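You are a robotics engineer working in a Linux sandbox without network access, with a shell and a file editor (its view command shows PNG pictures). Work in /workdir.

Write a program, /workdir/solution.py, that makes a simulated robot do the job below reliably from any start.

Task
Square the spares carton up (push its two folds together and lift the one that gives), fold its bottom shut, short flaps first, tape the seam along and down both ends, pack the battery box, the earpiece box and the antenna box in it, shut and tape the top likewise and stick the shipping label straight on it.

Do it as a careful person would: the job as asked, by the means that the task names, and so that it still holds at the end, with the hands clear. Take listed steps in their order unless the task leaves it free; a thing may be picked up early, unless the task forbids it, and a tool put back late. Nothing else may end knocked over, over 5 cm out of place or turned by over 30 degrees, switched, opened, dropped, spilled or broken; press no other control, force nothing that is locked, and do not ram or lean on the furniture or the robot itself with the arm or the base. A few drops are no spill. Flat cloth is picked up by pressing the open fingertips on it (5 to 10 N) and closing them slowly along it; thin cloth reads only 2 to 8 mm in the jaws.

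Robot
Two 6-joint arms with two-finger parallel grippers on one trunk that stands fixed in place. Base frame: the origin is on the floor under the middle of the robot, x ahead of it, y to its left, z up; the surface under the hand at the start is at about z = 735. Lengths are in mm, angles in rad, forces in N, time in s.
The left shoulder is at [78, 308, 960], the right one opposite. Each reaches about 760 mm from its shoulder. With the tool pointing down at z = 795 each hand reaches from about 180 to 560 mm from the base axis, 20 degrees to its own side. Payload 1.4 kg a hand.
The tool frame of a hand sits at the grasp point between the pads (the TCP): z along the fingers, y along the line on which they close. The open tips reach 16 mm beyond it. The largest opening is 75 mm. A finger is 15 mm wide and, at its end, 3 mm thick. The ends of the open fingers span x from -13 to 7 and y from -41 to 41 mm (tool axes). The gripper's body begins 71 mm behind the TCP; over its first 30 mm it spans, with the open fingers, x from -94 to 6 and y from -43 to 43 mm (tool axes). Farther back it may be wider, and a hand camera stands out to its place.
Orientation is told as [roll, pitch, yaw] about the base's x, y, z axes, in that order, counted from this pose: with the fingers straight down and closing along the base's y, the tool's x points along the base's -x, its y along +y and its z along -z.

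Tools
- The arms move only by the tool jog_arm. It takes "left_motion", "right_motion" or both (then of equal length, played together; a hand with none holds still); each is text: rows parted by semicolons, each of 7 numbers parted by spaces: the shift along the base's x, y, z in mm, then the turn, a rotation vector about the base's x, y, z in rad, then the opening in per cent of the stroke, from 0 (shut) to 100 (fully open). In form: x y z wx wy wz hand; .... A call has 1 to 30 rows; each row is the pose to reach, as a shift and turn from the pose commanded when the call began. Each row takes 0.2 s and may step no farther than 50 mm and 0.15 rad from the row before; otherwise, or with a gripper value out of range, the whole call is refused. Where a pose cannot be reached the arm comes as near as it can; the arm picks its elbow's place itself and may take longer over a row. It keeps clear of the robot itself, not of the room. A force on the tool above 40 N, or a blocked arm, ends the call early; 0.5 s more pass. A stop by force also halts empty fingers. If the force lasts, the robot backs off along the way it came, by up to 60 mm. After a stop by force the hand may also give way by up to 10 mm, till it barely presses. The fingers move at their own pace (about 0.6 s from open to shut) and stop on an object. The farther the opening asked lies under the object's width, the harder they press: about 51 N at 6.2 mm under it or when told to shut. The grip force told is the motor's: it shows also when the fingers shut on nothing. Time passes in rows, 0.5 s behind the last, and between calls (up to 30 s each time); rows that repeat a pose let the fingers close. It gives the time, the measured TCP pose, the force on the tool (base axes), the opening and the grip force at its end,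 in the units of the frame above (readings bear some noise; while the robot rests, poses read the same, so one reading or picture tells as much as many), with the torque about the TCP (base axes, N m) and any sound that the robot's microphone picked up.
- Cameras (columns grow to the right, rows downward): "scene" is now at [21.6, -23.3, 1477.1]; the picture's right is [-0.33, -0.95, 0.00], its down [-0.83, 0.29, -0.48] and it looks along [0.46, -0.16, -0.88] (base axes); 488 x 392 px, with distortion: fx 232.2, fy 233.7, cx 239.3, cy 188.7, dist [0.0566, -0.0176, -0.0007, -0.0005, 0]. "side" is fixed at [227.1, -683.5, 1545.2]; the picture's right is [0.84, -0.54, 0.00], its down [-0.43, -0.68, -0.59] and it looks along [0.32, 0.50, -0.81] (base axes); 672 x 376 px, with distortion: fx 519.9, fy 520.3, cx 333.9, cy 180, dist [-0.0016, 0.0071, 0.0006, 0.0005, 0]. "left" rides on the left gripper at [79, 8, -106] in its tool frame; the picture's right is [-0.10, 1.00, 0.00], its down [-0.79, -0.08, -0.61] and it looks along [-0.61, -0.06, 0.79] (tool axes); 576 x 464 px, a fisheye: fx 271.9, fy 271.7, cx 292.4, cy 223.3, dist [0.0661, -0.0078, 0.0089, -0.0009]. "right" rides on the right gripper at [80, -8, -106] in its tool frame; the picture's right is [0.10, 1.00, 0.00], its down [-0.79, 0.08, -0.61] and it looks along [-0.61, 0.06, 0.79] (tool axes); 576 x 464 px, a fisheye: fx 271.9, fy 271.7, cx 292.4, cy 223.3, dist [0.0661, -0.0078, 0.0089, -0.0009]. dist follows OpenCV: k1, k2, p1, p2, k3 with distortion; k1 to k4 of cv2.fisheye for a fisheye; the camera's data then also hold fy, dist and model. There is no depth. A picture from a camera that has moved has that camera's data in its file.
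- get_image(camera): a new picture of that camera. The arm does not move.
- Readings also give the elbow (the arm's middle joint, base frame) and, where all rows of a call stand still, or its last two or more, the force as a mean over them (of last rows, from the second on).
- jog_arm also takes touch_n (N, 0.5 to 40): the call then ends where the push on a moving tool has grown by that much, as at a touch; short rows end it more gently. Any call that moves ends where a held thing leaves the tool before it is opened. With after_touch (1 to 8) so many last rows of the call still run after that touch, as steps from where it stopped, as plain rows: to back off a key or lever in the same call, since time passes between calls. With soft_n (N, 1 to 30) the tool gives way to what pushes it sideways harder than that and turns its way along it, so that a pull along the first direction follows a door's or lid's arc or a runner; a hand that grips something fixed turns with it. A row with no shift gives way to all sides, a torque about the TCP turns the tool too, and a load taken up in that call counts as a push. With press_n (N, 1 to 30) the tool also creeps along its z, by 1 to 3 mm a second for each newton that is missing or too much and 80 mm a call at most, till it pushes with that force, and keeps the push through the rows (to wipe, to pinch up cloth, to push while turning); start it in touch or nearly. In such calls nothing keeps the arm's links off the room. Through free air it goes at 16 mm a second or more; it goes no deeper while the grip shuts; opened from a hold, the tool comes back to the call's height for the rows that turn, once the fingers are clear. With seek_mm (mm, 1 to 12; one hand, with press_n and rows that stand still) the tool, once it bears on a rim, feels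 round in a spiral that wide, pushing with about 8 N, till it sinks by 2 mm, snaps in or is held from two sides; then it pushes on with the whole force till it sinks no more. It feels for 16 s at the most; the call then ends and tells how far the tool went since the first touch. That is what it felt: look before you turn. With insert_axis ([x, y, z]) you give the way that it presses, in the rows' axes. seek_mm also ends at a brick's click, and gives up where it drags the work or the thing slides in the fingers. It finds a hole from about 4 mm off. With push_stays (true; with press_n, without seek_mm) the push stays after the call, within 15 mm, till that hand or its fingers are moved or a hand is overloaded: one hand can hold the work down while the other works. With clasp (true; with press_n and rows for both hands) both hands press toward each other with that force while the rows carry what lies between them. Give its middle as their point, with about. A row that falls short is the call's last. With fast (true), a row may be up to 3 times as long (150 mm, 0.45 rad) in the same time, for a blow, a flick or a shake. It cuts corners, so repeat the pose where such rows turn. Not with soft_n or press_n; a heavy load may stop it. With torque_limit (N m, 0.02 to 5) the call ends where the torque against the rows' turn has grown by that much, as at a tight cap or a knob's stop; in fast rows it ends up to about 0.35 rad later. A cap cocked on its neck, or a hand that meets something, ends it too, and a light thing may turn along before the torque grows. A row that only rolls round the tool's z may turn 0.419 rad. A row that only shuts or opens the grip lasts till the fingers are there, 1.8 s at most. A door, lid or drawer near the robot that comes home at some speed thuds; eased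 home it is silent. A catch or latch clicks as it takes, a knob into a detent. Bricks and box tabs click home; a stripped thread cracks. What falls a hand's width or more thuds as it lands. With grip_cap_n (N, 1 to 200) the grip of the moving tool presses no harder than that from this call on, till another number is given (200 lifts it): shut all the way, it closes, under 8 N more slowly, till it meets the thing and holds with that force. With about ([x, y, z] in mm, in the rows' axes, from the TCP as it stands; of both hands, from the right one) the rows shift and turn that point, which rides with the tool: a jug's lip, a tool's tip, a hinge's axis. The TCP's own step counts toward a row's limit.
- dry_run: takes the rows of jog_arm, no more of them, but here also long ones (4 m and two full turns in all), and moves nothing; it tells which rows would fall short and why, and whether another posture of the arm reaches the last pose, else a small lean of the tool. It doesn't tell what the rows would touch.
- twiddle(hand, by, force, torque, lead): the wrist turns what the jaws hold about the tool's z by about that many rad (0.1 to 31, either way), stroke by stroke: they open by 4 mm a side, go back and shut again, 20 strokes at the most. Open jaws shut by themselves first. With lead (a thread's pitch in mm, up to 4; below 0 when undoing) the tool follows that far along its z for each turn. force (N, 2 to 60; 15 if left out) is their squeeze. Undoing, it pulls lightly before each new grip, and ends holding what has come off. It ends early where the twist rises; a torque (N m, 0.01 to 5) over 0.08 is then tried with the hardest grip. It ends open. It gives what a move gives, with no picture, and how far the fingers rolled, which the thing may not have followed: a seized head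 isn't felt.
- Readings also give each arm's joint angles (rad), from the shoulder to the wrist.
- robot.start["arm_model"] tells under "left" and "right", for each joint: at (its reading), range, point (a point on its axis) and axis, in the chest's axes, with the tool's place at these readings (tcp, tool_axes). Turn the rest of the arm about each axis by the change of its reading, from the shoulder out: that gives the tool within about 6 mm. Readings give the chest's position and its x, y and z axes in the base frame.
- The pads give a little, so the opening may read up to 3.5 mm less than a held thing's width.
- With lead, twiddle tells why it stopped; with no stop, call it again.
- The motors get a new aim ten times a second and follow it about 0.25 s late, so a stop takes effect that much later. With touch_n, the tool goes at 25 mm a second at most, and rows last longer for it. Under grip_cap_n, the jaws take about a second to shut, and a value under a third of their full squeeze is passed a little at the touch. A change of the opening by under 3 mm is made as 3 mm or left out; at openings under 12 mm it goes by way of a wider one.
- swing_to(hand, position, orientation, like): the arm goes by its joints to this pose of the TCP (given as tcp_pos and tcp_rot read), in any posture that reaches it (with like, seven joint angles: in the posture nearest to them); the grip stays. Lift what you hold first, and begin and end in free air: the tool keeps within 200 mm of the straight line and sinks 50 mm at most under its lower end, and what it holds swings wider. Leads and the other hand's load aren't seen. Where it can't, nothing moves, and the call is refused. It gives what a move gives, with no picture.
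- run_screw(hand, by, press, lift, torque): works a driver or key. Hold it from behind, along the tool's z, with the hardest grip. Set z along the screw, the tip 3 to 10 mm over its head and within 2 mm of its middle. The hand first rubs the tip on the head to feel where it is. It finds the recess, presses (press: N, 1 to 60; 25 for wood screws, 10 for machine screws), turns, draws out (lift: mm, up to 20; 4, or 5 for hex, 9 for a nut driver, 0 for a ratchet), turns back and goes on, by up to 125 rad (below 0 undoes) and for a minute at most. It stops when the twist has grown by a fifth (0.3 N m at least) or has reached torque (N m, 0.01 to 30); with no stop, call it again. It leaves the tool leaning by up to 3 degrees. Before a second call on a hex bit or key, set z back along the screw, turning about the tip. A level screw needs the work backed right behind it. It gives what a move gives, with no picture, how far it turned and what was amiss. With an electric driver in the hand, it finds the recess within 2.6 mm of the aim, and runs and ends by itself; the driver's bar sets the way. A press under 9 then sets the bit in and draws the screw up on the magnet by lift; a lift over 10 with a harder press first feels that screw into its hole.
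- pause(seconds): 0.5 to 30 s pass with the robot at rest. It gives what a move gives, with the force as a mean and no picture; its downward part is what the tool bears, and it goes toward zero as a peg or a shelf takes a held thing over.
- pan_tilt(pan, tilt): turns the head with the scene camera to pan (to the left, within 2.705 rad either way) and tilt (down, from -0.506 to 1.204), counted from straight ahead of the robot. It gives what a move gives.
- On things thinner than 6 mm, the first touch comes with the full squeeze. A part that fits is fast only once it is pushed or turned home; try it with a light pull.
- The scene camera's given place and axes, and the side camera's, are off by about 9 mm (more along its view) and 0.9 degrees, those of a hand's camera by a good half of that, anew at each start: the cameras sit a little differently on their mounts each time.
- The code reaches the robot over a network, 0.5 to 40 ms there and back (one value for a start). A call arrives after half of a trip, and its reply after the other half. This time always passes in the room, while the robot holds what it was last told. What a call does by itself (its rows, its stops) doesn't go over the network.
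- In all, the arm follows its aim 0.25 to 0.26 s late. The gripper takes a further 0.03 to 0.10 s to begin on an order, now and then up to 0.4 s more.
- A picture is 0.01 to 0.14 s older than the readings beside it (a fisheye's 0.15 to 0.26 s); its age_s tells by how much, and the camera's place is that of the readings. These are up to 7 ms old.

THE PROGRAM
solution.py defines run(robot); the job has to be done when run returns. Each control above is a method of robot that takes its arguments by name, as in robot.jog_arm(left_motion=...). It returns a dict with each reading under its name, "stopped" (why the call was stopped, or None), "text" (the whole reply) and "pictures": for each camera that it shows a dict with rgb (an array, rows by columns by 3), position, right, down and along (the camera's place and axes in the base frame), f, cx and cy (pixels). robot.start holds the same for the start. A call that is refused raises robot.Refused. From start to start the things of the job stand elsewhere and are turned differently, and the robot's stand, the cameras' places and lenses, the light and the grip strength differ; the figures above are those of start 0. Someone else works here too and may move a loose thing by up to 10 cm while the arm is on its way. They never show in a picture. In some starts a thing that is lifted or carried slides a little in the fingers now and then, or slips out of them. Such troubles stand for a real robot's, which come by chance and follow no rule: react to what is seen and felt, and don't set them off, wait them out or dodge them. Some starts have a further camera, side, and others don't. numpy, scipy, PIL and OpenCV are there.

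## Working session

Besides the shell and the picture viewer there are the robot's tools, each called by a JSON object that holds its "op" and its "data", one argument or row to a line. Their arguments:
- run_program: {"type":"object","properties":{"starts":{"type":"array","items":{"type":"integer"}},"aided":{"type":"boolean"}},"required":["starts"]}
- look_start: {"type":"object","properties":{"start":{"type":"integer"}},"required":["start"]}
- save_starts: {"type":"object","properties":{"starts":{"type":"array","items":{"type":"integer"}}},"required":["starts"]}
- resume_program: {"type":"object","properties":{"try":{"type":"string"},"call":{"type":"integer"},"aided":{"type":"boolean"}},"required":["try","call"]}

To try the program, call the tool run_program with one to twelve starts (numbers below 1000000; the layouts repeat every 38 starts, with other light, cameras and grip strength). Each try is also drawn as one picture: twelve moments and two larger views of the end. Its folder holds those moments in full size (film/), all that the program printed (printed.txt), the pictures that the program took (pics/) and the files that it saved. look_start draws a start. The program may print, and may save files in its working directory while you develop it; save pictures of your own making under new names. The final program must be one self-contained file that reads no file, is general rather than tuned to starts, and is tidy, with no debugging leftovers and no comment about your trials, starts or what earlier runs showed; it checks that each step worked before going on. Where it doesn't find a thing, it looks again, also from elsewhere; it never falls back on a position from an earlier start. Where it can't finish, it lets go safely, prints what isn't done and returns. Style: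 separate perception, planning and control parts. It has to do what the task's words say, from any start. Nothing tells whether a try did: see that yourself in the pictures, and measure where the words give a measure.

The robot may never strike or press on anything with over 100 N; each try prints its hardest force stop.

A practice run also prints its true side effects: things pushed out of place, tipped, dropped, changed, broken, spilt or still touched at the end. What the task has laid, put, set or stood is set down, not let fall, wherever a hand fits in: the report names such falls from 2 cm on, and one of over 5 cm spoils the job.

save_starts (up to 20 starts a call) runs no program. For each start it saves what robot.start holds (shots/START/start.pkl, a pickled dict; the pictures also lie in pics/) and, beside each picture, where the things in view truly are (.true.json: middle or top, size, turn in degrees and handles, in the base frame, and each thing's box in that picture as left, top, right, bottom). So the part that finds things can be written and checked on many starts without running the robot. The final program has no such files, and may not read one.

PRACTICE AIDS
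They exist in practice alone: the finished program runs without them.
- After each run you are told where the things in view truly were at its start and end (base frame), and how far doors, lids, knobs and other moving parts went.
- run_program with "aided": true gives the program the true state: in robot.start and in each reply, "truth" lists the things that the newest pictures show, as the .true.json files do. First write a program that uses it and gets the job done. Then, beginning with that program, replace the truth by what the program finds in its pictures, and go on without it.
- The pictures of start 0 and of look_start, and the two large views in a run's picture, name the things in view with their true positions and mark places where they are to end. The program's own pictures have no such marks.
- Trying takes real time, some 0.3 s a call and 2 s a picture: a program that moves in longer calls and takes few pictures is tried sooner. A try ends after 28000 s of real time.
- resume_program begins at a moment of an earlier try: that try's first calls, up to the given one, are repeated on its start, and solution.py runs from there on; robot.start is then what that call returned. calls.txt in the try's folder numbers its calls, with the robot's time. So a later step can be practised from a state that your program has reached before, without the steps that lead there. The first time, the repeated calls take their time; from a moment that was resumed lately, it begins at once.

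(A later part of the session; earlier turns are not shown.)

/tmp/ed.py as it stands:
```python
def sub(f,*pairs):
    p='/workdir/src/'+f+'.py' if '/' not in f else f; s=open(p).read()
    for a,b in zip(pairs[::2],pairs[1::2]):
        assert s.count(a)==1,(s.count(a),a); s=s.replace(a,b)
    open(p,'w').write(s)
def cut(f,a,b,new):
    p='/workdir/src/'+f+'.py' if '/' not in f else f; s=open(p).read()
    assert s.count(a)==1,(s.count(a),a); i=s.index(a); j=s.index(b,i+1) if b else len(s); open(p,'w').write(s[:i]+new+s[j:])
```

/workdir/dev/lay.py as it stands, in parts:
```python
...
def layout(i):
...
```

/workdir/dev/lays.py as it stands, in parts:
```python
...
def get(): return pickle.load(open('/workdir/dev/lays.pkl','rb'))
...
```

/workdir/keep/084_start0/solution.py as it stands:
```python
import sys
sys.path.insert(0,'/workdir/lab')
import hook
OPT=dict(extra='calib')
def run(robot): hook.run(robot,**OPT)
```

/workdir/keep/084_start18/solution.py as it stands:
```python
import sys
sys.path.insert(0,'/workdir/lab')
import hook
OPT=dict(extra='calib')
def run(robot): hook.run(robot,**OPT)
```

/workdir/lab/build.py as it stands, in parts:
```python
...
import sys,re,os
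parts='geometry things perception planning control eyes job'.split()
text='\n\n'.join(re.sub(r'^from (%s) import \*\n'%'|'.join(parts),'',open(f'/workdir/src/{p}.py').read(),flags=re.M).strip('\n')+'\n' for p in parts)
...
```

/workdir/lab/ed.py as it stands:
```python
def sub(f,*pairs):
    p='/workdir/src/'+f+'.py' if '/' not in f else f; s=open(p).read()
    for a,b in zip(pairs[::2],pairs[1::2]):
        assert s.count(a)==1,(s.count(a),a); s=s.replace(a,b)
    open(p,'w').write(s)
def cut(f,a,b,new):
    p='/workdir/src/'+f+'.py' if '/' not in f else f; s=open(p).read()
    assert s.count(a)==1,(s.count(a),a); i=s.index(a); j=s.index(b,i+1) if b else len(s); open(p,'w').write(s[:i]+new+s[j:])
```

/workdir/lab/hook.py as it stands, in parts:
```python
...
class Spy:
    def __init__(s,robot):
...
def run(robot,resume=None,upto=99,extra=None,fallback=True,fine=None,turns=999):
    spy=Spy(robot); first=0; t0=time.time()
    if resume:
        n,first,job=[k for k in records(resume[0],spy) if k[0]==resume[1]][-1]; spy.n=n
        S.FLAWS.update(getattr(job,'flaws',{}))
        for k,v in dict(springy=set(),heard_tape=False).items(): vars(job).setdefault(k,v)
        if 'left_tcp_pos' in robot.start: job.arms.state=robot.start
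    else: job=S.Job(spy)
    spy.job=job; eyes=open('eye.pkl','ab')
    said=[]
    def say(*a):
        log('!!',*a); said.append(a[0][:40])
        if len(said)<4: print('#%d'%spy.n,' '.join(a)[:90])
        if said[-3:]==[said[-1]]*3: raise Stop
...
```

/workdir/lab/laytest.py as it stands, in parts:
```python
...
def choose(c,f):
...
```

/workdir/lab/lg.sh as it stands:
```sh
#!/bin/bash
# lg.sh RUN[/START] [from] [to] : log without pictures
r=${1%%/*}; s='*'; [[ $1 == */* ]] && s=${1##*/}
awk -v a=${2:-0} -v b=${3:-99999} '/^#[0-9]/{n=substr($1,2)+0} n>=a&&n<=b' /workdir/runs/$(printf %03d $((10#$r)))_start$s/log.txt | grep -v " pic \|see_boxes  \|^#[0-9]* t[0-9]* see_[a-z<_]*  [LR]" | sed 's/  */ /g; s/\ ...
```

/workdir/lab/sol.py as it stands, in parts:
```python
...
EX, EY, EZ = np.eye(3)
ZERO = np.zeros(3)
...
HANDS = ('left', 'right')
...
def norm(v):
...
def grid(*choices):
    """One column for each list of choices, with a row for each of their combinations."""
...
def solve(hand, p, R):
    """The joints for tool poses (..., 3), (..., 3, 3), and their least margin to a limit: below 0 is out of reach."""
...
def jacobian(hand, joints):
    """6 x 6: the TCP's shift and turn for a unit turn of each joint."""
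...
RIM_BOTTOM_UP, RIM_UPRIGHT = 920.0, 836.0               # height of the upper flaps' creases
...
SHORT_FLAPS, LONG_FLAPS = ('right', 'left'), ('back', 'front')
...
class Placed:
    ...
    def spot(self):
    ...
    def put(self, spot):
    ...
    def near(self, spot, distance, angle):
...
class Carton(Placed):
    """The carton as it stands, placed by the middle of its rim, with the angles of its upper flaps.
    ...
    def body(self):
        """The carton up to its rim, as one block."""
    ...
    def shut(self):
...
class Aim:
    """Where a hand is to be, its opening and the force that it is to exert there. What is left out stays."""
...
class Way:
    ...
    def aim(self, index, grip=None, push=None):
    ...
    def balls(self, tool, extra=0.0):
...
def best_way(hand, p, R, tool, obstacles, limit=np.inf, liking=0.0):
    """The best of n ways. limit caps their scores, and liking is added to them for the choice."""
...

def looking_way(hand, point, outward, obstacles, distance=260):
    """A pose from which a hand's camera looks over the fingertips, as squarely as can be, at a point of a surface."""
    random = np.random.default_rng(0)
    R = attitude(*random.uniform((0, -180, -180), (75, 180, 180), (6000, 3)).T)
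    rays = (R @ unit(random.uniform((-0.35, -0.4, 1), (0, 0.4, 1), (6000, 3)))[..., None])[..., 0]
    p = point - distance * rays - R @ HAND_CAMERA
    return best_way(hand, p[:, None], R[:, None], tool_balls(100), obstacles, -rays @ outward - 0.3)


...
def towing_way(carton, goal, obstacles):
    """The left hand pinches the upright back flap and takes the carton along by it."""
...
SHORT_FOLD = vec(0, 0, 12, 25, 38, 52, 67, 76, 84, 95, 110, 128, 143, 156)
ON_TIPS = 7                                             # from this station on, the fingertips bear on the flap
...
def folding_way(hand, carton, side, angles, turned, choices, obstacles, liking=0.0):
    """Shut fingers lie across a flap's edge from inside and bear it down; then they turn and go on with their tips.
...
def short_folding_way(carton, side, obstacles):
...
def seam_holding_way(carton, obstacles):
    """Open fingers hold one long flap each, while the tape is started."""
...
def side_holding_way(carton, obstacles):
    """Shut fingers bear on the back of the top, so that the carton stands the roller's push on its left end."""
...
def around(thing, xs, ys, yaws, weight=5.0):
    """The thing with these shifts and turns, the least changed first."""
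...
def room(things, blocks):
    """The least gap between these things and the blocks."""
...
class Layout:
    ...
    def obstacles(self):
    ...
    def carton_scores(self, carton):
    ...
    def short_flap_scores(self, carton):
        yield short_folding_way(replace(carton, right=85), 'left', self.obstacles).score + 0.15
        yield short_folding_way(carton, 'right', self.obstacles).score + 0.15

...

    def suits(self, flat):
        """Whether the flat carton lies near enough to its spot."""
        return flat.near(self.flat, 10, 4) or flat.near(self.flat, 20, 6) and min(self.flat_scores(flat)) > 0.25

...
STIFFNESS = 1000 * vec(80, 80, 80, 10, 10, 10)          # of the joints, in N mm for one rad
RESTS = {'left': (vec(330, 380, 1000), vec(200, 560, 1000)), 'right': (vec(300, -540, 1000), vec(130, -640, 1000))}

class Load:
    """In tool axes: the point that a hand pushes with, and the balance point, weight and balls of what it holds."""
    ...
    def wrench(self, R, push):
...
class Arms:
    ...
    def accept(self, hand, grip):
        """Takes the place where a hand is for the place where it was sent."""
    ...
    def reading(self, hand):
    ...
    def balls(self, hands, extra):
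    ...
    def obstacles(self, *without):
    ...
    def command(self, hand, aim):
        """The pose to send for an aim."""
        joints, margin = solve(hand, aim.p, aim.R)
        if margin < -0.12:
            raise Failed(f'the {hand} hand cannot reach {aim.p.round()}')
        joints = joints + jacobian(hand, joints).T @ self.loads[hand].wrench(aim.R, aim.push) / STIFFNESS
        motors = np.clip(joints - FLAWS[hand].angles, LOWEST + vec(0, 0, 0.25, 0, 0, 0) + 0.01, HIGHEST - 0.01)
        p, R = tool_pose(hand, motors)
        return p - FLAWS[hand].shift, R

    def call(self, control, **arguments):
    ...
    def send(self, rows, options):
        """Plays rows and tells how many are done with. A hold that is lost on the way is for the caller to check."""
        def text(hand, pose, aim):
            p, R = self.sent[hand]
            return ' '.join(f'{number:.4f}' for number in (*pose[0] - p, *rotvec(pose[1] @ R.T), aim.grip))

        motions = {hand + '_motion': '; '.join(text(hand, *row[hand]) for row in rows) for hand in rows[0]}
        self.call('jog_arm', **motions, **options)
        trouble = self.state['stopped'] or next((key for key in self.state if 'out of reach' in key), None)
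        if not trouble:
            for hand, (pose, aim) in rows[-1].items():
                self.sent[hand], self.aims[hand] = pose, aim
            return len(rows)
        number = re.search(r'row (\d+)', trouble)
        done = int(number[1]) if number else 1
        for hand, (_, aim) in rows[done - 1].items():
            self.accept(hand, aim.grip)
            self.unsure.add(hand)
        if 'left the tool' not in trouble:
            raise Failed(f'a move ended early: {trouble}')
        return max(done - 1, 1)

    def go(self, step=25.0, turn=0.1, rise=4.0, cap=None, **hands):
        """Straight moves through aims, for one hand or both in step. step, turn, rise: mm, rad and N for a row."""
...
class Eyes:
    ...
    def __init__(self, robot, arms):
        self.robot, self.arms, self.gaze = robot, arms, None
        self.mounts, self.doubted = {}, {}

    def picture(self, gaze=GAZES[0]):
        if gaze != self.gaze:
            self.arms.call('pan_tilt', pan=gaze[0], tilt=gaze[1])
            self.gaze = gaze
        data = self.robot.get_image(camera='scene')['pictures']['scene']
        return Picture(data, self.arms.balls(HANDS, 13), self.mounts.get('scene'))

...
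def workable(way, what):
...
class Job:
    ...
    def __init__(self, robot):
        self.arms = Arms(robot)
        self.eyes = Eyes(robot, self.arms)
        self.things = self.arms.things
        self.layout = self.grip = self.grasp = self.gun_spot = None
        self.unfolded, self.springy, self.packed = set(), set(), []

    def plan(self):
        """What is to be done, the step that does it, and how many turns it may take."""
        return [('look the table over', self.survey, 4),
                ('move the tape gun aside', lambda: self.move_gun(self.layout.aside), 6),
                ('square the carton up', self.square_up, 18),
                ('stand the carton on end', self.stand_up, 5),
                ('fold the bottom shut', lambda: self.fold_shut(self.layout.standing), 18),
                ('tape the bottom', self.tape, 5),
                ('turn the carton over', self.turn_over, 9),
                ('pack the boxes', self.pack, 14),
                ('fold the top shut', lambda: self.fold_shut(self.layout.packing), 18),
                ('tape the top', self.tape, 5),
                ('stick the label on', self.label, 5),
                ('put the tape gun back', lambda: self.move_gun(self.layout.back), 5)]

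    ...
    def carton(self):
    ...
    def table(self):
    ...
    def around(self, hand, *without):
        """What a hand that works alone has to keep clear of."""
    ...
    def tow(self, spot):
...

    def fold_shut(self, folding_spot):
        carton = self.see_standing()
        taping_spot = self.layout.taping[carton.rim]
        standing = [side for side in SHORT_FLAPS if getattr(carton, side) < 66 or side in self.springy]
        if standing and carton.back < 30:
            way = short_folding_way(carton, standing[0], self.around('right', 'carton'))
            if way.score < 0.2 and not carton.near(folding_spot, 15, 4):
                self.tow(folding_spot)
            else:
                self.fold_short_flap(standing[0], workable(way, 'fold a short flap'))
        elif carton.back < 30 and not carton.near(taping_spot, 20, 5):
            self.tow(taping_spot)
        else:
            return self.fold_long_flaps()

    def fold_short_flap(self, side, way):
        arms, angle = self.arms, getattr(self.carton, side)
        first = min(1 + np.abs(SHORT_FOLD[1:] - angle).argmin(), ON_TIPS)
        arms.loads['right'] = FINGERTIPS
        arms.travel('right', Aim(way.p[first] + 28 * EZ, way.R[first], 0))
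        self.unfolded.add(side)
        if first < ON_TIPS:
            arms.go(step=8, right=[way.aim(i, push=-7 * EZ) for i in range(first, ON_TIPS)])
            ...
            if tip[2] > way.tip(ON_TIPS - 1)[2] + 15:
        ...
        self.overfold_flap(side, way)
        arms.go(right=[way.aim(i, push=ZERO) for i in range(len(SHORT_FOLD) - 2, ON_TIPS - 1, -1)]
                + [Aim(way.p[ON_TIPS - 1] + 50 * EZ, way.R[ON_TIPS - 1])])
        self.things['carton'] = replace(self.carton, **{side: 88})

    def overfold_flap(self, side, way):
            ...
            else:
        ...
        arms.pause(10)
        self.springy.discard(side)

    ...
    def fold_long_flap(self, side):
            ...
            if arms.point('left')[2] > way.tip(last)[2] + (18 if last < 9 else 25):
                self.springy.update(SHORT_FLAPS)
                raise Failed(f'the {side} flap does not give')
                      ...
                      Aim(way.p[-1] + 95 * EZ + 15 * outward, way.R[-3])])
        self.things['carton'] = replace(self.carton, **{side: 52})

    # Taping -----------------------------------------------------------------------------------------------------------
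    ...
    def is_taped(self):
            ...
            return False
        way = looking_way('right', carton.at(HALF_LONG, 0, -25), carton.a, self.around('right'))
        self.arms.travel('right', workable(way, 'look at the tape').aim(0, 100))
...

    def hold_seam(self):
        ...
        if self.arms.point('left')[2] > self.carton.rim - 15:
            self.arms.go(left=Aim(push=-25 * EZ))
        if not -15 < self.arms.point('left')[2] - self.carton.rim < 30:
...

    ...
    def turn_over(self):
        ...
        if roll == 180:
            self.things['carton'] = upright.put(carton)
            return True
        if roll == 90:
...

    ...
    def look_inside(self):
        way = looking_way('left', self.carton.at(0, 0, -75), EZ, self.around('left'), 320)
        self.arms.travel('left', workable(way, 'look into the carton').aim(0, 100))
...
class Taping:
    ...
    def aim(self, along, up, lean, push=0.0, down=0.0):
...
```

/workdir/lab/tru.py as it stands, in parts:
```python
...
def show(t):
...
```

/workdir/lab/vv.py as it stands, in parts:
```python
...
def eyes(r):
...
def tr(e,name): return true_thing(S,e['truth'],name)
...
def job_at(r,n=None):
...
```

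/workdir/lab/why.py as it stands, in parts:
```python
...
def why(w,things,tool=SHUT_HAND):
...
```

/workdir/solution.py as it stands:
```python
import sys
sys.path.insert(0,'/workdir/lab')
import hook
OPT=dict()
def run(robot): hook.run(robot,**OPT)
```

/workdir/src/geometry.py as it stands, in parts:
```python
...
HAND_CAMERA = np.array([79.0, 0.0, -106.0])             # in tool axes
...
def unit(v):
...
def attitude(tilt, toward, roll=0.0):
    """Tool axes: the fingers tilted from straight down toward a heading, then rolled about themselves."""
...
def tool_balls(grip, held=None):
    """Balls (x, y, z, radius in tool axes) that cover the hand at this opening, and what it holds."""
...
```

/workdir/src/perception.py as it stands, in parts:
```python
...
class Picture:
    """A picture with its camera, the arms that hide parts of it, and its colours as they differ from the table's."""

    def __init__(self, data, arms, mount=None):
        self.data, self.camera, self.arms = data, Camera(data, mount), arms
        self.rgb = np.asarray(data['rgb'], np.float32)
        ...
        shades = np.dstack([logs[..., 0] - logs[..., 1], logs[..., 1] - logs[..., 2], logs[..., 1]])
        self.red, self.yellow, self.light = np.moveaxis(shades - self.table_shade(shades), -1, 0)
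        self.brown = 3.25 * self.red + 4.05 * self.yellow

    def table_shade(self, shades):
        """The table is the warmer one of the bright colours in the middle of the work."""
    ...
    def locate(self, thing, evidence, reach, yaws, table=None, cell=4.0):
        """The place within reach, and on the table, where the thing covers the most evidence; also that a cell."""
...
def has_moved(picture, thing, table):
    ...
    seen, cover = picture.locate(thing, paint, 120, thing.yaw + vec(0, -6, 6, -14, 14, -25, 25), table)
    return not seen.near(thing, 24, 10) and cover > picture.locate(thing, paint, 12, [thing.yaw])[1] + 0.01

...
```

```bash
cd /workdir; export OMP_NUM_THREADS=1 PYTHONPATH=$PYTHONPATH:lab:tmp; sed -n 95,261p src/geometry.py; cat > tmp/a.py <<'E'
from why import *
j=job_at('96/27',332); K0=j.carton
def lw(hand, point, outward, obstacles, distance=260,aside=0.4,tilt=75):
    random = np.random.default_rng(0)
    R = attitude(*random.uniform((0, -180, -180), (tilt, 180, 180), (6000, 3)).T)
    rays = (R @ unit(random.uniform((-0.35, -aside, 1), (0, aside, 1), (6000, 3)))[..., None])[..., 0]
    p = point - distance * rays - R @ HAND_CAMERA
    return best_way(hand, p[:, None], R[:, None], tool_balls(100), obstacles, -rays @ outward - 0.2)
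for d,a in ((260,.4),(200,.4),(200,.8),(170,.8),(260,.8)):
  o=[]
  for K in (K0, j.layout.taping[920].shut(), j.layout.taping[836].shut(), Carton(500,-145,-35).shut(),Carton(500,-250,-25).shut()):
    j.things['carton']=K
    w=lw('right', K.at(HALF_LONG, 0, -25), K.a, j.around('right'),d,a); o.append(round(w.score+.2,2))
  print(d,a,*o)
E
python3 tmp/a.py
```

```text
def ry(angle):
    return spin(1, np.radians(angle))


def rz(angle):
    return spin(2, np.radians(angle))


def from_rotvec(v):
    return Rotation.from_rotvec(v).as_matrix()


def rotvec(R):
    return Rotation.from_matrix(R).as_rotvec()


def frame(z, x):
    """Axes with this z, and with their x as near to this x as can be."""
    z = unit(z)
    x = unit(x - z * (x @ z))
    return np.column_stack([x, np.cross(z, x), z])


def attitude(tilt, toward, roll=0.0):
    """Tool axes: the fingers tilted from straight down toward a heading, then rolled about themselves."""
    return rz(toward) @ ry(-np.asarray(tilt)) @ DOWN @ rz(roll)


def grid(*choices):
    """One column for each list of choices, with a row for each of their combinations."""
    return np.array(list(product(*choices)), float).T


def between(a, b, share):
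    """The pose a share of the way from pose a to pose b."""
    return a[0] + (b[0] - a[0]) * share, from_rotvec(rotvec(b[1] @ a[1].T) * share) @ a[1]


def outline(faces, count=10):
    """Points on the edges of faces."""
    share = np.linspace(0, 1, count, endpoint=False)[:, None, None, None]
    return (faces * (1 - share) + np.roll(faces, -1, 1) * share).reshape(-1, 3)


def links(hand, joints):
    """Shoulder, elbow, start of the forearm, wrist, wrist hub and TCP, and the tool's axes, for joints (..., 6)."""
    R = spin(2, joints[..., 0])
    shoulder = ARM_FOOT[hand] + FLAWS[hand].shift + R @ vec(20, 0, 0)
    R = R @ spin(1, joints[..., 1])
    elbow = shoulder + R @ vec(0, 0, UPPER_ARM)
    R = R @ spin(1, joints[..., 2])
    fore, wrist = elbow + R @ vec(40, 0, 55), elbow + R @ vec(245, 0, 60)
    R = R @ spin(1, joints[..., 3])
    hub = wrist + R @ vec(74, 0, 0)
    R = R @ spin(2, -joints[..., 4]) @ spin(0, joints[..., 5])
    return shoulder, elbow, fore, wrist, hub, hub + R @ vec(166.3, 0, -44), R @ AHEAD


def tool_pose(hand, joints):
    return links(hand, joints)[5:]


def solve(hand, p, R):
    """The joints for tool poses (..., 3), (..., 3, 3), and their least margin to a limit: below 0 is out of reach."""
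    hub = p - 166.3 * R[..., 2] - 44 * R[..., 0] - ARM_FOOT[hand] - FLAWS[hand].shift
    swing = np.arctan2(hub[..., 1], hub[..., 0])
    M = spin(2, -swing) @ R @ AHEAD.T
    pitch = np.arctan2(-M[..., 2, 0], M[..., 0, 0])
    out, up = np.hypot(hub[..., 0], hub[..., 1]) - 20 - 74 * np.cos(pitch), hub[..., 2] + 74 * np.sin(pitch)
    span = np.hypot(out, up)
    bend = np.arccos(np.clip((span ** 2 - UPPER_ARM ** 2 - FOREARM ** 2) / (2 * UPPER_ARM * FOREARM), -1, 1))
    shoulder = np.arctan2(out, up) - np.arctan2(FOREARM * np.sin(bend), UPPER_ARM + FOREARM * np.cos(bend))
    elbow = bend - np.pi / 2 + FOREARM_BEND
    joints = np.stack([swing, shoulder, elbow, pitch - shoulder - elbow, -np.arcsin(np.clip(M[..., 1, 0], -1, 1)),
                       np.arctan2(-M[..., 1, 2], M[..., 1, 1])], -1)
    motors = joints - FLAWS[hand].angles
    margin = np.minimum(motors - LOWEST, HIGHEST - motors).min(-1)
    return joints, np.minimum(margin, (UPPER_ARM + FOREARM - 8 - span) / 100)


def true_joints(hand, p, R):
    """Where the joints really are when this tool pose is read."""
    return solve(hand, p + FLAWS[hand].shift, R)[0] + FLAWS[hand].angles


def jacobian(hand, joints):
    """6 x 6: the TCP's shift and turn for a unit turn of each joint."""
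    shoulder, elbow, _, wrist, hub, p, R = links(hand, joints)
    pitch_axis = spin(2, joints[0]) @ EY
    axes = [EZ, pitch_axis, pitch_axis, pitch_axis, np.cross(pitch_axis, unit(hub - wrist)), R[:, 2]]
    at = [ARM_FOOT[hand] + FLAWS[hand].shift, shoulder, elbow, wrist, hub, hub]
    return np.column_stack([np.r_[np.cross(axis, p - point), axis] for axis, point in zip(axes, at)])


def beyond(points, half):
    """How far points lie outside a box with these half sizes round the origin; below 0 is inside."""
    excess = np.abs(points) - half
    return norm(np.maximum(excess, 0)) + np.minimum(excess.max(-1), 0)


class Block:
    """A box in the room: its middle, its axes and its half sizes."""

    def __init__(self, middle, R, half):
        self.middle, self.R, self.half = np.array(middle, float), R, np.array(half, float)

    def gap(self, points):
        return beyond((points - self.middle) @ self.R, self.half)

    def grown(self, by):
        """The block with its upright sides set farther out."""
        return Block(self.middle, self.R, self.half + (by, by, 0))

    def sunk(self, depth):
        return Block(self.middle - depth * EZ, self.R, self.half)

    def faces(self):
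        """The six faces, each as four corners."""
        square = vec((-1, -1), (1, -1), (1, 1), (-1, 1))
        unit_faces = np.array([np.insert(square, axis, side, 1) for axis in range(3) for side in (-1, 1)])
        return self.middle + (unit_faces * self.half) @ self.R.T


class Disc:
    """A round thing that lies flat."""

    def __init__(self, middle, radius, half_height):
        self.middle, self.half = middle, vec(radius, half_height)

    def gap(self, points):
        off = points - self.middle
        return beyond(np.stack([norm(off[..., :2]), off[..., 2]], -1), self.half)


class Balls:
    """A body in the room, covered by balls."""

    def __init__(self, middles, radii):
        self.middles, self.radii = middles.reshape(-1, 3), np.broadcast_to(radii, middles.shape[:-1]).ravel()

    def gap(self, points):
        squares = (points ** 2).sum(-1)[..., None] - 2 * points @ self.middles.T + (self.middles ** 2).sum(-1)
        return (np.sqrt(np.maximum(squares, 0)) - self.radii).min(-1)


PLATFORM = Block((-32, 0, 593), np.eye(3), (200, 390, 300))
MAST = Block((0, 0, 1250), np.eye(3), (50, 50, 350))
HAND_BALLS = vec((-44, 0, -200, 42), (-44, 0, -150, 42), (-66, 0, -92, 42), (-26, 0, -92, 42),
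                 (79, 0, -106, 20), (35, 0, -125, 14))
FINGER_BALLS = vec((-3, 2, 9, 8), (-8, 5, -8, 13), (-18, 9, -32, 20), (-34, 12, -58, 26))
ARM_RADII = vec(40, 40, 40, 40, 37, 37, 37, 37, 40, 39)


def tool_balls(grip, held=None):
    """Balls (x, y, z, radius in tool axes) that cover the hand at this opening, and what it holds."""
    finger = FINGER_BALLS + vec(0, grip * STROKE / 2, 0, 0)
    return np.vstack([HAND_BALLS, finger, finger * vec(1, -1, 1, 1)] + ([] if held is None else [held]))


def arm_balls(hand, joints, tool):
    """The middles (..., n, 3) and radii (n) of balls that cover an arm, from the shoulder out, and its tool."""
    shoulder, elbow, fore, wrist, hub, p, R = links(hand, joints)
    motor = hub + 70 * np.cross(unit(hub - wrist), spin(2, joints[..., 0]) @ EY)
    arm = [shoulder + (elbow - shoulder) * share for share in (0.3, 0.55, 0.8, 1)]
    arm += [fore + (wrist - fore) * share for share in (0, 0.25, 0.5, 0.75, 1)] + [motor]
    middles = np.concatenate([np.stack(arm, -2), p[..., None, :] + tool[:, :3] @ np.swapaxes(R, -1, -2)], -2)
    return middles, np.r_[ARM_RADII, tool[:, 3]]
260 0.4 0.27 0.49 0.49 0.45 0.23
200 0.4 0.36 0.52 0.62 0.51 0.23
200 0.8 0.5 0.66 0.66 0.58 0.43
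170 0.8 0.59 0.66 0.66 0.58 0.43
260 0.8 0.38 0.66 0.66 0.58 0.28
```

```bash
cd /workdir; export OMP_NUM_THREADS=1 PYTHONPATH=$PYTHONPATH:lab:tmp; cat > tmp/a.py <<'E'
from why import *
def sfw(carton, side, obstacles,places=(-20,0,20),t1=(20,30),o1=(-20,-10,0,10,20),t0=(66,70),o0=range(-20,21,10)):
    place, tilt0, tilt1, off, off1 = grid(places, t0, t1, o0, o1)
    deep = replace(carton, **{other: 130 for other in SHORT_FLAPS if getattr(carton, other) > 45})
    return folding_way('right', carton, side, SHORT_FOLD, np.interp(SHORT_FOLD, (67, 76, 110), (0, 0.66, 1)),
                       np.array([place, tilt0, tilt1, off, off1]), obstacles + deep.blocks(without=[side]),
                       tilt0 / 10 + tilt1 / 100 - np.abs(off) / 150)
for r,n in (('96/2',167),('96/0',196),('96/27',226),('96/5',168),('96/7',168),('96/3',209)):
    E=eyes(r); e=E[max(k for k in E if k<=n)]; j=job_at(r,n); K=replace(tr(e,'carton'),left=0,right=90,front=0,back=0,skew=0); j.things['carton']=K
    ob=j.arms.obstacles('carton'); print(r,show(K),'spot',show(j.layout.standing)[:15])
    th=dict(j.things); 
    class X:
        def blocks(s): return replace(K,right=130).blocks(without=['left'])
    th['carton']=X()
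    for kw in ({},dict(places=(-40,-20,0,20,40),o1=range(-30,31,10))):
        w=sfw(K,'left',ob,**kw); why(w,th)
E
python3 tmp/a.py; W=170 lab/lg.sh 96/0 193 222
```

```text
96/2 452 -171 -54.0 B sk0.0 LRFB 0 90 0 0 spot 450 -158 -57.0 
right -0.09 [ 0.2  0.3  0.2  0.1  0.  -0.  -0.   0.2  0.2  0.2  0.3  0.4  0.4  0.5] [200. 200. 197. 192. 188. 186. 185. 200. 199. 196. 191. 189. 187. 184.] carton 6 h92a@13
right -0.09 [ 0.2  0.3  0.2  0.1  0.  -0.  -0.   0.3  0.3  0.3  0.4  0.5  0.5  0.6] [200. 200. 197. 192. 188. 186. 185. 200. 199. 196. 191. 189. 187. 184.] carton 2 h92a@12
96/0 430 -173 -56.0 B sk0.0 LRFB 0 90 0 0 spot 430 -158 -57.0 
right 0.23 [0.4 0.4 0.3 0.2 0.1 0.1 0.1 0.2 0.3 0.3 0.4 0.5 0.5 0.6] [195. 195. 198. 194. 190. 188. 187. 198. 198. 196. 193. 191. 189. 186.] carton 7 motor@13
right 0.25 [0.4 0.4 0.3 0.2 0.1 0.1 0.1 0.4 0.4 0.5 0.5 0.6 0.7 0.7] [195. 195. 198. 194. 190. 188. 187. 198. 197. 196. 192. 191. 189. 186.] carton 13 h92a@13
96/27 446 -159 -55.0 B sk0.0 LRFB 0 90 0 0 spot 450 -158 -57.0 
right 0.26 [0.3 0.3 0.3 0.3 0.2 0.1 0.1 0.3 0.3 0.4 0.4 0.5 0.6 0.6] [200. 200. 202. 195. 190. 186. 184. 202. 202. 200. 197. 195. 193. 191.] carton 7 motor@13
right 0.28 [0.3 0.3 0.3 0.3 0.2 0.1 0.1 0.5 0.5 0.5 0.6 0.6 0.7 0.8] [200. 200. 202. 195. 190. 186. 184. 202. 201. 200. 196. 195. 193. 190.] carton 13 h92a@12
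96/5 456 -155 -57.0 B sk0.0 LRFB 0 90 0 0 spot 450 -140 -57.0 
right 0.25 [0.3 0.3 0.3 0.3 0.2 0.1 0.1 0.2 0.3 0.3 0.3 0.4 0.5 0.6] [194. 194. 196. 199. 198. 194. 192. 197. 196. 194. 191. 190. 188. 185.] carton 8 motor@13
right 0.26 [0.3 0.3 0.3 0.3 0.2 0.1 0.1 0.4 0.4 0.5 0.5 0.6 0.6 0.7] [194. 194. 196. 199. 198. 194. 192. 196. 195. 194. 191. 189. 187. 184.] carton 13 h92a@13
96/7 447 -147 -57.0 B sk0.0 LRFB 0 90 0 0 spot 450 -140 -57.0 
right 0.52 [0.3 0.3 0.3 0.3 0.3 0.3 0.3 0.4 0.4 0.5 0.5 0.6 0.7 0.7] [201. 201. 204. 202. 196. 192. 190. 203. 203. 202. 198. 197. 195. 192.] carton 13 cam@6
right 0.52 [0.3 0.3 0.3 0.3 0.3 0.3 0.3 0.4 0.4 0.5 0.5 0.6 0.7 0.7] [201. 201. 204. 202. 196. 192. 190. 203. 203. 202. 198. 197. 195. 192.] carton 13 cam@6
96/3 472 -149 -59.0 B sk0.0 LRFB 0 90 0 0 spot 490 -158 -62.0 
right 0.35 [0.3 0.3 0.3 0.3 0.2 0.2 0.1 0.3 0.3 0.3 0.3 0.4 0.5 0.6] [191. 191. 193. 196. 199. 195. 193. 194. 193. 191. 188. 187. 186. 183.] carton 13 cam@6
right 0.37 [0.3 0.3 0.3 0.3 0.2 0.2 0.1 0.4 0.4 0.4 0.5 0.5 0.6 0.7] [190. 190. 193. 195. 198. 201. 199. 193. 192. 190. 187. 186. 185. 182.] carton 13 h92a@13
#193 t352 fold_short_flap R[455 -202 1005] F[2 3 0] | 430 -173 -56.0 B sk-0.4 LRFB -1 84 0 2
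== 4 fold the bottom shut @193 t352 cpu40 real440
 SEE carton 431 -170 -55.3 B sk-1.6 LRFB 1 86 1 2 | true 430 -173 -56.0 B sk-0.4 LRFB -1 84 0 ?
#196 t362 fold_short_flap R[372 -55 1035] F[-6 1 -1] | 430 -173 -56.0 B sk-0.4 LRFB -1 84 0 2
#197 t366 fold_short_flap R[416 -123 955] F[-4 2 6] | 431 -172 -56.0 B sk-0.4 LRFB 70 113 0 2
#198 t368 fold_short_flap R[414 -117 959] F[-2 1 1] | 432 -174 -57.0 B sk1.0 LRFB 68 84 0 2
#199 t369 overfold_flap R[416 -120 951] F[-4 0 3] | 432 -174 -57.0 B sk1.0 LRFB 76 84 0 2
#200 t370 overfold_flap R[418 -119 939] F[-5 0 3] | 432 -174 -57.0 B sk1.0 LRFB 87 84 0 2
#201 t373 overfold_flap R[405 -98 878] F[1 -1 3] | 427 -160 -54.0 B sk0.9 LRFB 139 84 0 2
#202 t383 overfold_flap pause | 427 -160 -53.0 B sk0.9 LRFB 138 84 0 2
!! Trouble: the right hand cannot reach [418. -116. 1006.].
#203 t384 let_go R[405 -97 881] F[-3 -3 -1] | 426 -156 -53.0 B sk0.9 LRFB 135 84 0 1
#204 t386 let_go R[408 -116 929] F[-1 0 0] | 420 -149 -52.0 B sk0.4 LRFB 96 84 0 1
#205 t387 let_go R[406 -124 1004] F[-5 0 -3] | 420 -149 -52.0 B sk0.4 LRFB 81 84 0 1
== 4 fold the bottom shut @205 t387 cpu43 real475
 SEE carton 421 -147 -51.2 B sk-1.4 LRFB 82 86 1 2 | true 420 -150 -52.0 B sk0.4 LRFB ? 84 0 ?
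#208 t397 pinch L[438 -57 1055] F[1 0 1] w44.8 | 420 -149 -52.0 B sk0.4 LRFB 81 84 0 1
#209 t398 pinch L[438 -58 1010] F[2 -2 2] w44.8 
#210 t400 pinch L[438 -57 1010] F[-2 1 1] w2.6 | 415 -152 -50.0 B sk-1.7 LRFB 81 84 0 1
#211 t402 tow L[486 -90 1011] F[2 -1 2] w2.6 | 478 -188 -41.0 B sk-2.2 LRFB 81 84 0 1
#212 t404 unpinch L[487 -89 1007] F[0 1 0] w44.8 
#213 t406 unpinch L[462 -67 1046] F[1 -2 2] w44.8 
== 4 fold the bottom shut @213 t406 cpu46 real493
 SEE carton 481 -185 -40.9 B sk-2.6 LRFB 82 86 1 2 | true 476 -186 -41.0 B sk-2.2 LRFB 81 84 0 ?
#216 t413 fold_long_flap L[491 -83 1047] F[-4 6 -1] | 478 -188 -41.0 B sk-2.2 LRFB 81 84 0 1
#217 t414 fold_long_flap L[491 -80 1024] F[-3 0 13] | 480 -187 -41.0 B sk-2.2 LRFB 81 84 0 -1
#218 t416 fold_long_flap L[464 -110 1021] F[0 4 12] | 475 -194 -41.0 B sk-0.9 LRFB 81 84 0 16
#219 t417 fold_long_flap L[461 -113 1020] F[-3 9 11] | 475 -196 -41.0 B sk-0.7 LRFB 81 84 0 19
!! Trouble: the back flap does not give.
#220 t418 let_go L[457 -123 1028] F[-4 7 1] | 461 -219 -40.0 B sk-1.5 LRFB 81 84 0 9
#221 t419 let_go L[412 -126 1030] F[4 -7 0] | 432 -222 -30.0 B sk-1.5 LRFB 80 84 0 7
#222 t421 let_go L[395 -124 1083] F[-1 1 -2] | 432 -222 -30.0 B sk-1.5 LRFB 80 84 0 6
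== 4 fold the bottom shut @222 t421 cpu47 real507
```

```bash
cd /workdir; export OMP_NUM_THREADS=1 PYTHONPATH=$PYTHONPATH:lab:tmp; cat > tmp/a.py <<'E'
from why import *
j=job_at('96/2',167); ob=j.table.blocks(); print(np.degrees(FLAWS['right'].angles))
for rim in (920,836):
 for x,y in ((450,-100),(450,-160),(450,-200),(500,-160),(400,-160)):
  o=[]
  for yaw in (-50,-55,-60,-65,-70,-80,-90):
    K=Carton(x,y,yaw,rim)
    o.append('%d/%d/%d'%(10*short_folding_way(replace(K,right=85),'left',ob).score,10*short_folding_way(K,'right',ob).score,10*towing_way(K,K,ob).score))
  print(rim,x,y,*o,sep='\t')
E
python3 tmp/a.py
```

```text
[ 0.5 -0.3  0.6 -0.6 -0.5 -2.3]
920	450	-100	2/7/16	5/7/16	5/7/16	5/7/13	5/6/16	5/0/8	6/-10/-2
920	450	-160	-3/7/16	2/7/14	5/7/16	5/6/16	5/7/13	5/4/4	5/-2/-5
920	450	-200	-7/7/16	-3/7/16	2/7/16	5/7/16	5/7/14	5/6/-1	5/3/-8
920	500	-160	-8/7/16	-2/7/15	2/7/14	5/7/10	5/7/3	5/6/-4	5/-2/-16
920	400	-160	1/7/16	4/7/16	5/7/16	5/7/16	5/6/13	5/4/14	6/-2/3
836	450	-100	5/7/16	5/7/16	5/7/16	5/7/16	5/6/16	5/2/16	6/-4/5
836	450	-160	1/7/16	3/7/16	5/7/16	5/6/16	5/7/16	5/4/12	5/0/-1
836	450	-200	-2/7/16	1/7/16	2/7/16	5/7/15	5/7/16	5/6/8	5/3/0
836	500	-160	-1/7/16	1/7/15	5/7/16	5/7/16	5/7/14	5/6/1	5/2/-9
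836	400	-160	2/7/16	4/7/16	5/7/16	5/7/16	5/6/16	5/4/14	6/-2/12
```

```bash
cd /workdir; export OMP_NUM_THREADS=1 PYTHONPATH=$PYTHONPATH:lab:tmp; cat > tmp/a.py <<'E'
from why import *
np.set_printoptions(precision=2)
for r in ('96/27','96/0','96/3','96/5','96/6','96/7','96/18'):
    e=[e for e in eyes(r).values() if e['who'].startswith('hold_seam')][0]; j=job_at(r,e['n']); j.things.clear(); j.things.update(e['things'])
    o=[]
    for w,f in ((seam_holding_way(j.carton,j.arms.obstacles('carton')),25),(side_holding_way(j.carton.shut(),j.arms.obstacles('carton')),22)):
        q=solve('left',w.p[2],w.R[2])[0]; J=jacobian('left',q); b=J.T@Load().wrench(w.R[2],-f*EZ)/STIFFNESS; o+=[b,norm((J@b)[:3]).round()]
    print(r,*o)
E
python3 tmp/a.py
```

```text
96/27 [ 0.   0.2  0.1  0.4  0.1 -0. ] 246.0 [ 0.   0.2  0.1  0.4 -0.1  0. ] 209.0
96/0 [0.  0.2 0.1 0.5 0.  0. ] 258.0 [ 0.   0.2  0.1  0.3 -0.1  0. ] 183.0
96/3 [ 0.   0.2  0.1  0.5  0.  -0. ] 261.0 [ 0.   0.2  0.1  0.3 -0.1  0. ] 179.0
96/5 [0.  0.2 0.1 0.5 0.  0. ] 261.0 [ 0.   0.2  0.1  0.3 -0.1  0. ] 179.0
96/6 [0.  0.2 0.1 0.5 0.  0. ] 265.0 [ 0.   0.2  0.1  0.3 -0.1  0. ] 183.0
96/7 [0.  0.2 0.1 0.5 0.  0. ] 261.0 [ 0.   0.2  0.1  0.3 -0.1  0. ] 179.0
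96/18 [ 0.   0.2  0.1  0.5  0.  -0. ] 272.0 [ 0.   0.2  0.1  0.3 -0.1  0. ] 183.0
```

```bash
cd /workdir; export OMP_NUM_THREADS=1 PYTHONPATH=$PYTHONPATH:lab:tmp; cat > tmp/e.py <<'E'
from ed import *
sub('control','''RESTS = {''','''MOST_BEND = 0.4                                         # a joint that lags by more counts as blocked
RESTS = {''',
'''        joints = joints + jacobian(hand, joints).T @ self.loads[hand].wrench(aim.R, aim.push) / STIFFNESS
''','''        bends = jacobian(hand, joints).T @ self.loads[hand].wrench(aim.R, aim.push) / STIFFNESS
        joints = joints + bends / max(1, np.abs(bends).max() / MOST_BEND)
''',
'''        self.call('jog_arm', **motions, **options)
''','''        idle = {hand: self.reading(hand) for hand in HANDS if hand not in rows[0]}
        self.call('jog_arm', **motions, **options)
''',
'''            self.accept(hand, aim.grip)
            self.unsure.add(hand)
''','''            self.accept(hand, aim.grip)
        self.sent.update({hand: was for hand, was in idle.items() if norm(self.reading(hand)[0] - was[0]) > 4})
        self.unsure.update(HANDS)
''',
'''"""Plays rows and tells how many are done with. A hold that is lost on the way is for the caller to check."""''',
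'''"""Plays rows and tells how many are done with. A hold that is lost on the way is for the caller to check.

        After a stop, a hand counts as sent to where it was; so does an idle hand that sags then.
        """''')
sub('perception','''def __init__(self, data, arms, mount=None):
        self.data, self.camera''','''def __init__(self, data, arms, mount=None, usual_shade=None):
        self.data, self.camera''',
'''        self.red, self.yellow, self.light = np.moveaxis(shades - self.table_shade(shades), -1, 0)
''','''        self.shade = self.table_shade(shades)
        if usual_shade is not None and norm((self.shade - usual_shade)[:2]) > 0.06:
            self.shade = usual_shade
        self.red, self.yellow, self.light = np.moveaxis(shades - self.shade, -1, 0)
''',
'''    return not seen.near(thing, 24, 10) and cover > picture.locate(thing, paint, 12, [thing.yaw])[1] + 0.01''',
'''    return not seen.near(thing, 22, 10) and cover > max(picture.locate(thing, paint, 12, [thing.yaw])[1] + 0.016, 0.08)''')
sub('eyes','''self.robot, self.arms, self.gaze = robot, arms, None''','''self.robot, self.arms, self.gaze, self.shade = robot, arms, None, None''',
'''        return Picture(data, self.arms.balls(HANDS, 13), self.mounts.get('scene'))''',
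'''        picture = Picture(data, self.arms.balls(HANDS, 13), self.mounts.get('scene'), self.shade)
        if self.shade is None:
            self.shade = picture.shade
        return picture''')
sub('planning','''def looking_way(hand, point, outward, obstacles, distance=260):''','''def looking_way(hand, point, outward, obstacles, distance, aside):''',
'''(-0.35, -0.4, 1), (0, 0.4, 1)''','''(-0.35, -aside, 1), (0, aside, 1)''',
'''        yield short_folding_way(replace(carton, right=85), 'left', self.obstacles).score + 0.15
''','''        yield short_folding_way(replace(carton, right=85, yaw=carton.yaw + 3), 'left', self.obstacles).score + 0.2
''',
'''    def suits(self, flat):''','''    def folding(self, carton, boxes):
        """Where to tow the carton so that the right hand can fold its short flaps."""
        def scores(spot):
            yield from self.carton_scores(spot)
            yield room([spot.body()], boxes) / 20
            yield from self.short_flap_scores(spot)
            yield towing_way(carton, spot, self.obstacles).score + 0.2

        usual = self.standing if carton.rim == RIM_BOTTOM_UP else self.packing
        return choose(around(usual, (-30, -15, 0, 15), (-15, 0, 15, 30), (-4, -8, -12)), scores)

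    def suits(self, flat):''')
sub('job','''self.unfolded, self.springy, self.packed = set(), set(), []''','''self.unfolded, self.overfolded, self.packed = set(), [], []''',
'''lambda: self.fold_shut(self.layout.standing)''','self.fold_shut','''lambda: self.fold_shut(self.layout.packing)''','self.fold_shut',
'''def fold_shut(self, folding_spot):''','''def fold_shut(self):''',
'''        standing = [side for side in SHORT_FLAPS if getattr(carton, side) < 66 or side in self.springy]
''','''        standing = [side for side in SHORT_FLAPS if not self.lies_flat(side)]
''',
'''            if way.score < 0.2 and not carton.near(folding_spot, 15, 4):
                self.tow(folding_spot)
            else:
                self.fold_short_flap(standing[0], workable(way, 'fold a short flap'))
''','''            spot = carton if way.score > 0.2 else self.layout.folding(carton, self.arms.obstacles('carton', 'table'))
            if way.score > 0 and carton.near(spot, 15, 4):
                self.fold_short_flap(standing[0], way)
            else:
                self.tow(spot)
''',
'''    def fold_short_flap(self, side, way):''','''    def lies_flat(self, side):
        """A short flap that springs back too far would jam the long ones, so it is overfolded twice if in doubt."""
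        times = self.overfolded.count(side)
        return times > 0 and getattr(self.carton, side) > (84 if times == 1 else 66)

    def fold_short_flap(self, side, way):''',
'''        arms.go(right=[way.aim(i, push=ZERO) for i in range(len(SHORT_FOLD) - 2, ON_TIPS - 1, -1)]
                + [Aim(way.p[ON_TIPS - 1] + 50 * EZ, way.R[ON_TIPS - 1])])
''','''        arms.go(right=[way.aim(i, push=ZERO) for i in range(len(SHORT_FOLD) - 2, ON_TIPS - 4, -1)])
''',
'''        self.springy.discard(side)''','''        self.overfolded.append(side)''',
'''                self.springy.update(SHORT_FLAPS)''','''                self.overfolded = []''',
'''        self.things['carton'] = replace(self.carton, **{side: 52})
''','''        self.things['carton'], self.unfolded = replace(self.carton, **{side: 52}), set()
''',
'''carton.a, self.around('right'))''','''carton.a, self.around('right'), 200, 0.8)''',
'''self.around('left'), 320)''','''self.around('left'), 320, 0.4)''',
'''Aim(push=-25 * EZ)''','''Aim(push=-22 * EZ)''',
'''            self.things['carton'] = upright.put(carton)
''','''            self.things['carton'], self.overfolded = upright.put(carton), []
''')
sub('/workdir/lab/hook.py',"dict(springy=set(),heard_tape=False).items(): vars(job).setdefault(k,v)","dict(overfolded=['left','right']*2*(first in(5,9))).items(): vars(job).setdefault(k,v)\n        vars(job.eyes).setdefault('shade',None)")
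E
python3 tmp/e.py; python3 lab/build.py; cat lab/laytest.py | head -40
```

```text
2767 lines; 18 long
import sys,time; sys.path.insert(0,'/workdir/lab')
from lays import *
L=get(); ch=S.choose; got=[]
def choose(c,f):
    b=ch(c,f); v=list(f(b)); got.append('%s%d:%.2f'%(f.__name__[:4],np.argmin(v),min(v)) if min(v)<0.35 else ''); return b
S.choose=choose
for i in [int(a) for a in sys.argv[1:]] or range(38):
  l=L[i]; t=time.time(); got.clear(); Y=S.Layout(l['table'],l['leaflet'].blocks()+l['feeder'].blocks(),l['gun'],l['flat'])
  print(i,'%.0fs'%(time.time()-t),'%d %d'%(l['table'].x,l['table'].y),'2spots' if Y.aside!=Y.ready else '',*filter(None,got),flush=True)
```

```bash
cd /workdir; export OMP_NUM_THREADS=1 PYTHONPATH=$PYTHONPATH:lab:tmp; (python3 lab/laytest.py $(seq 0 18) > tmp/l1.txt &  python3 lab/laytest.py $(seq 19 37) > tmp/l2.txt; wait); cat tmp/l1.txt tmp/l2.txt | grep ":" ; python3 lab/build.py dev
```

```text
12 3s 250 220  flat1:0.31
2767 lines; 18 long
```

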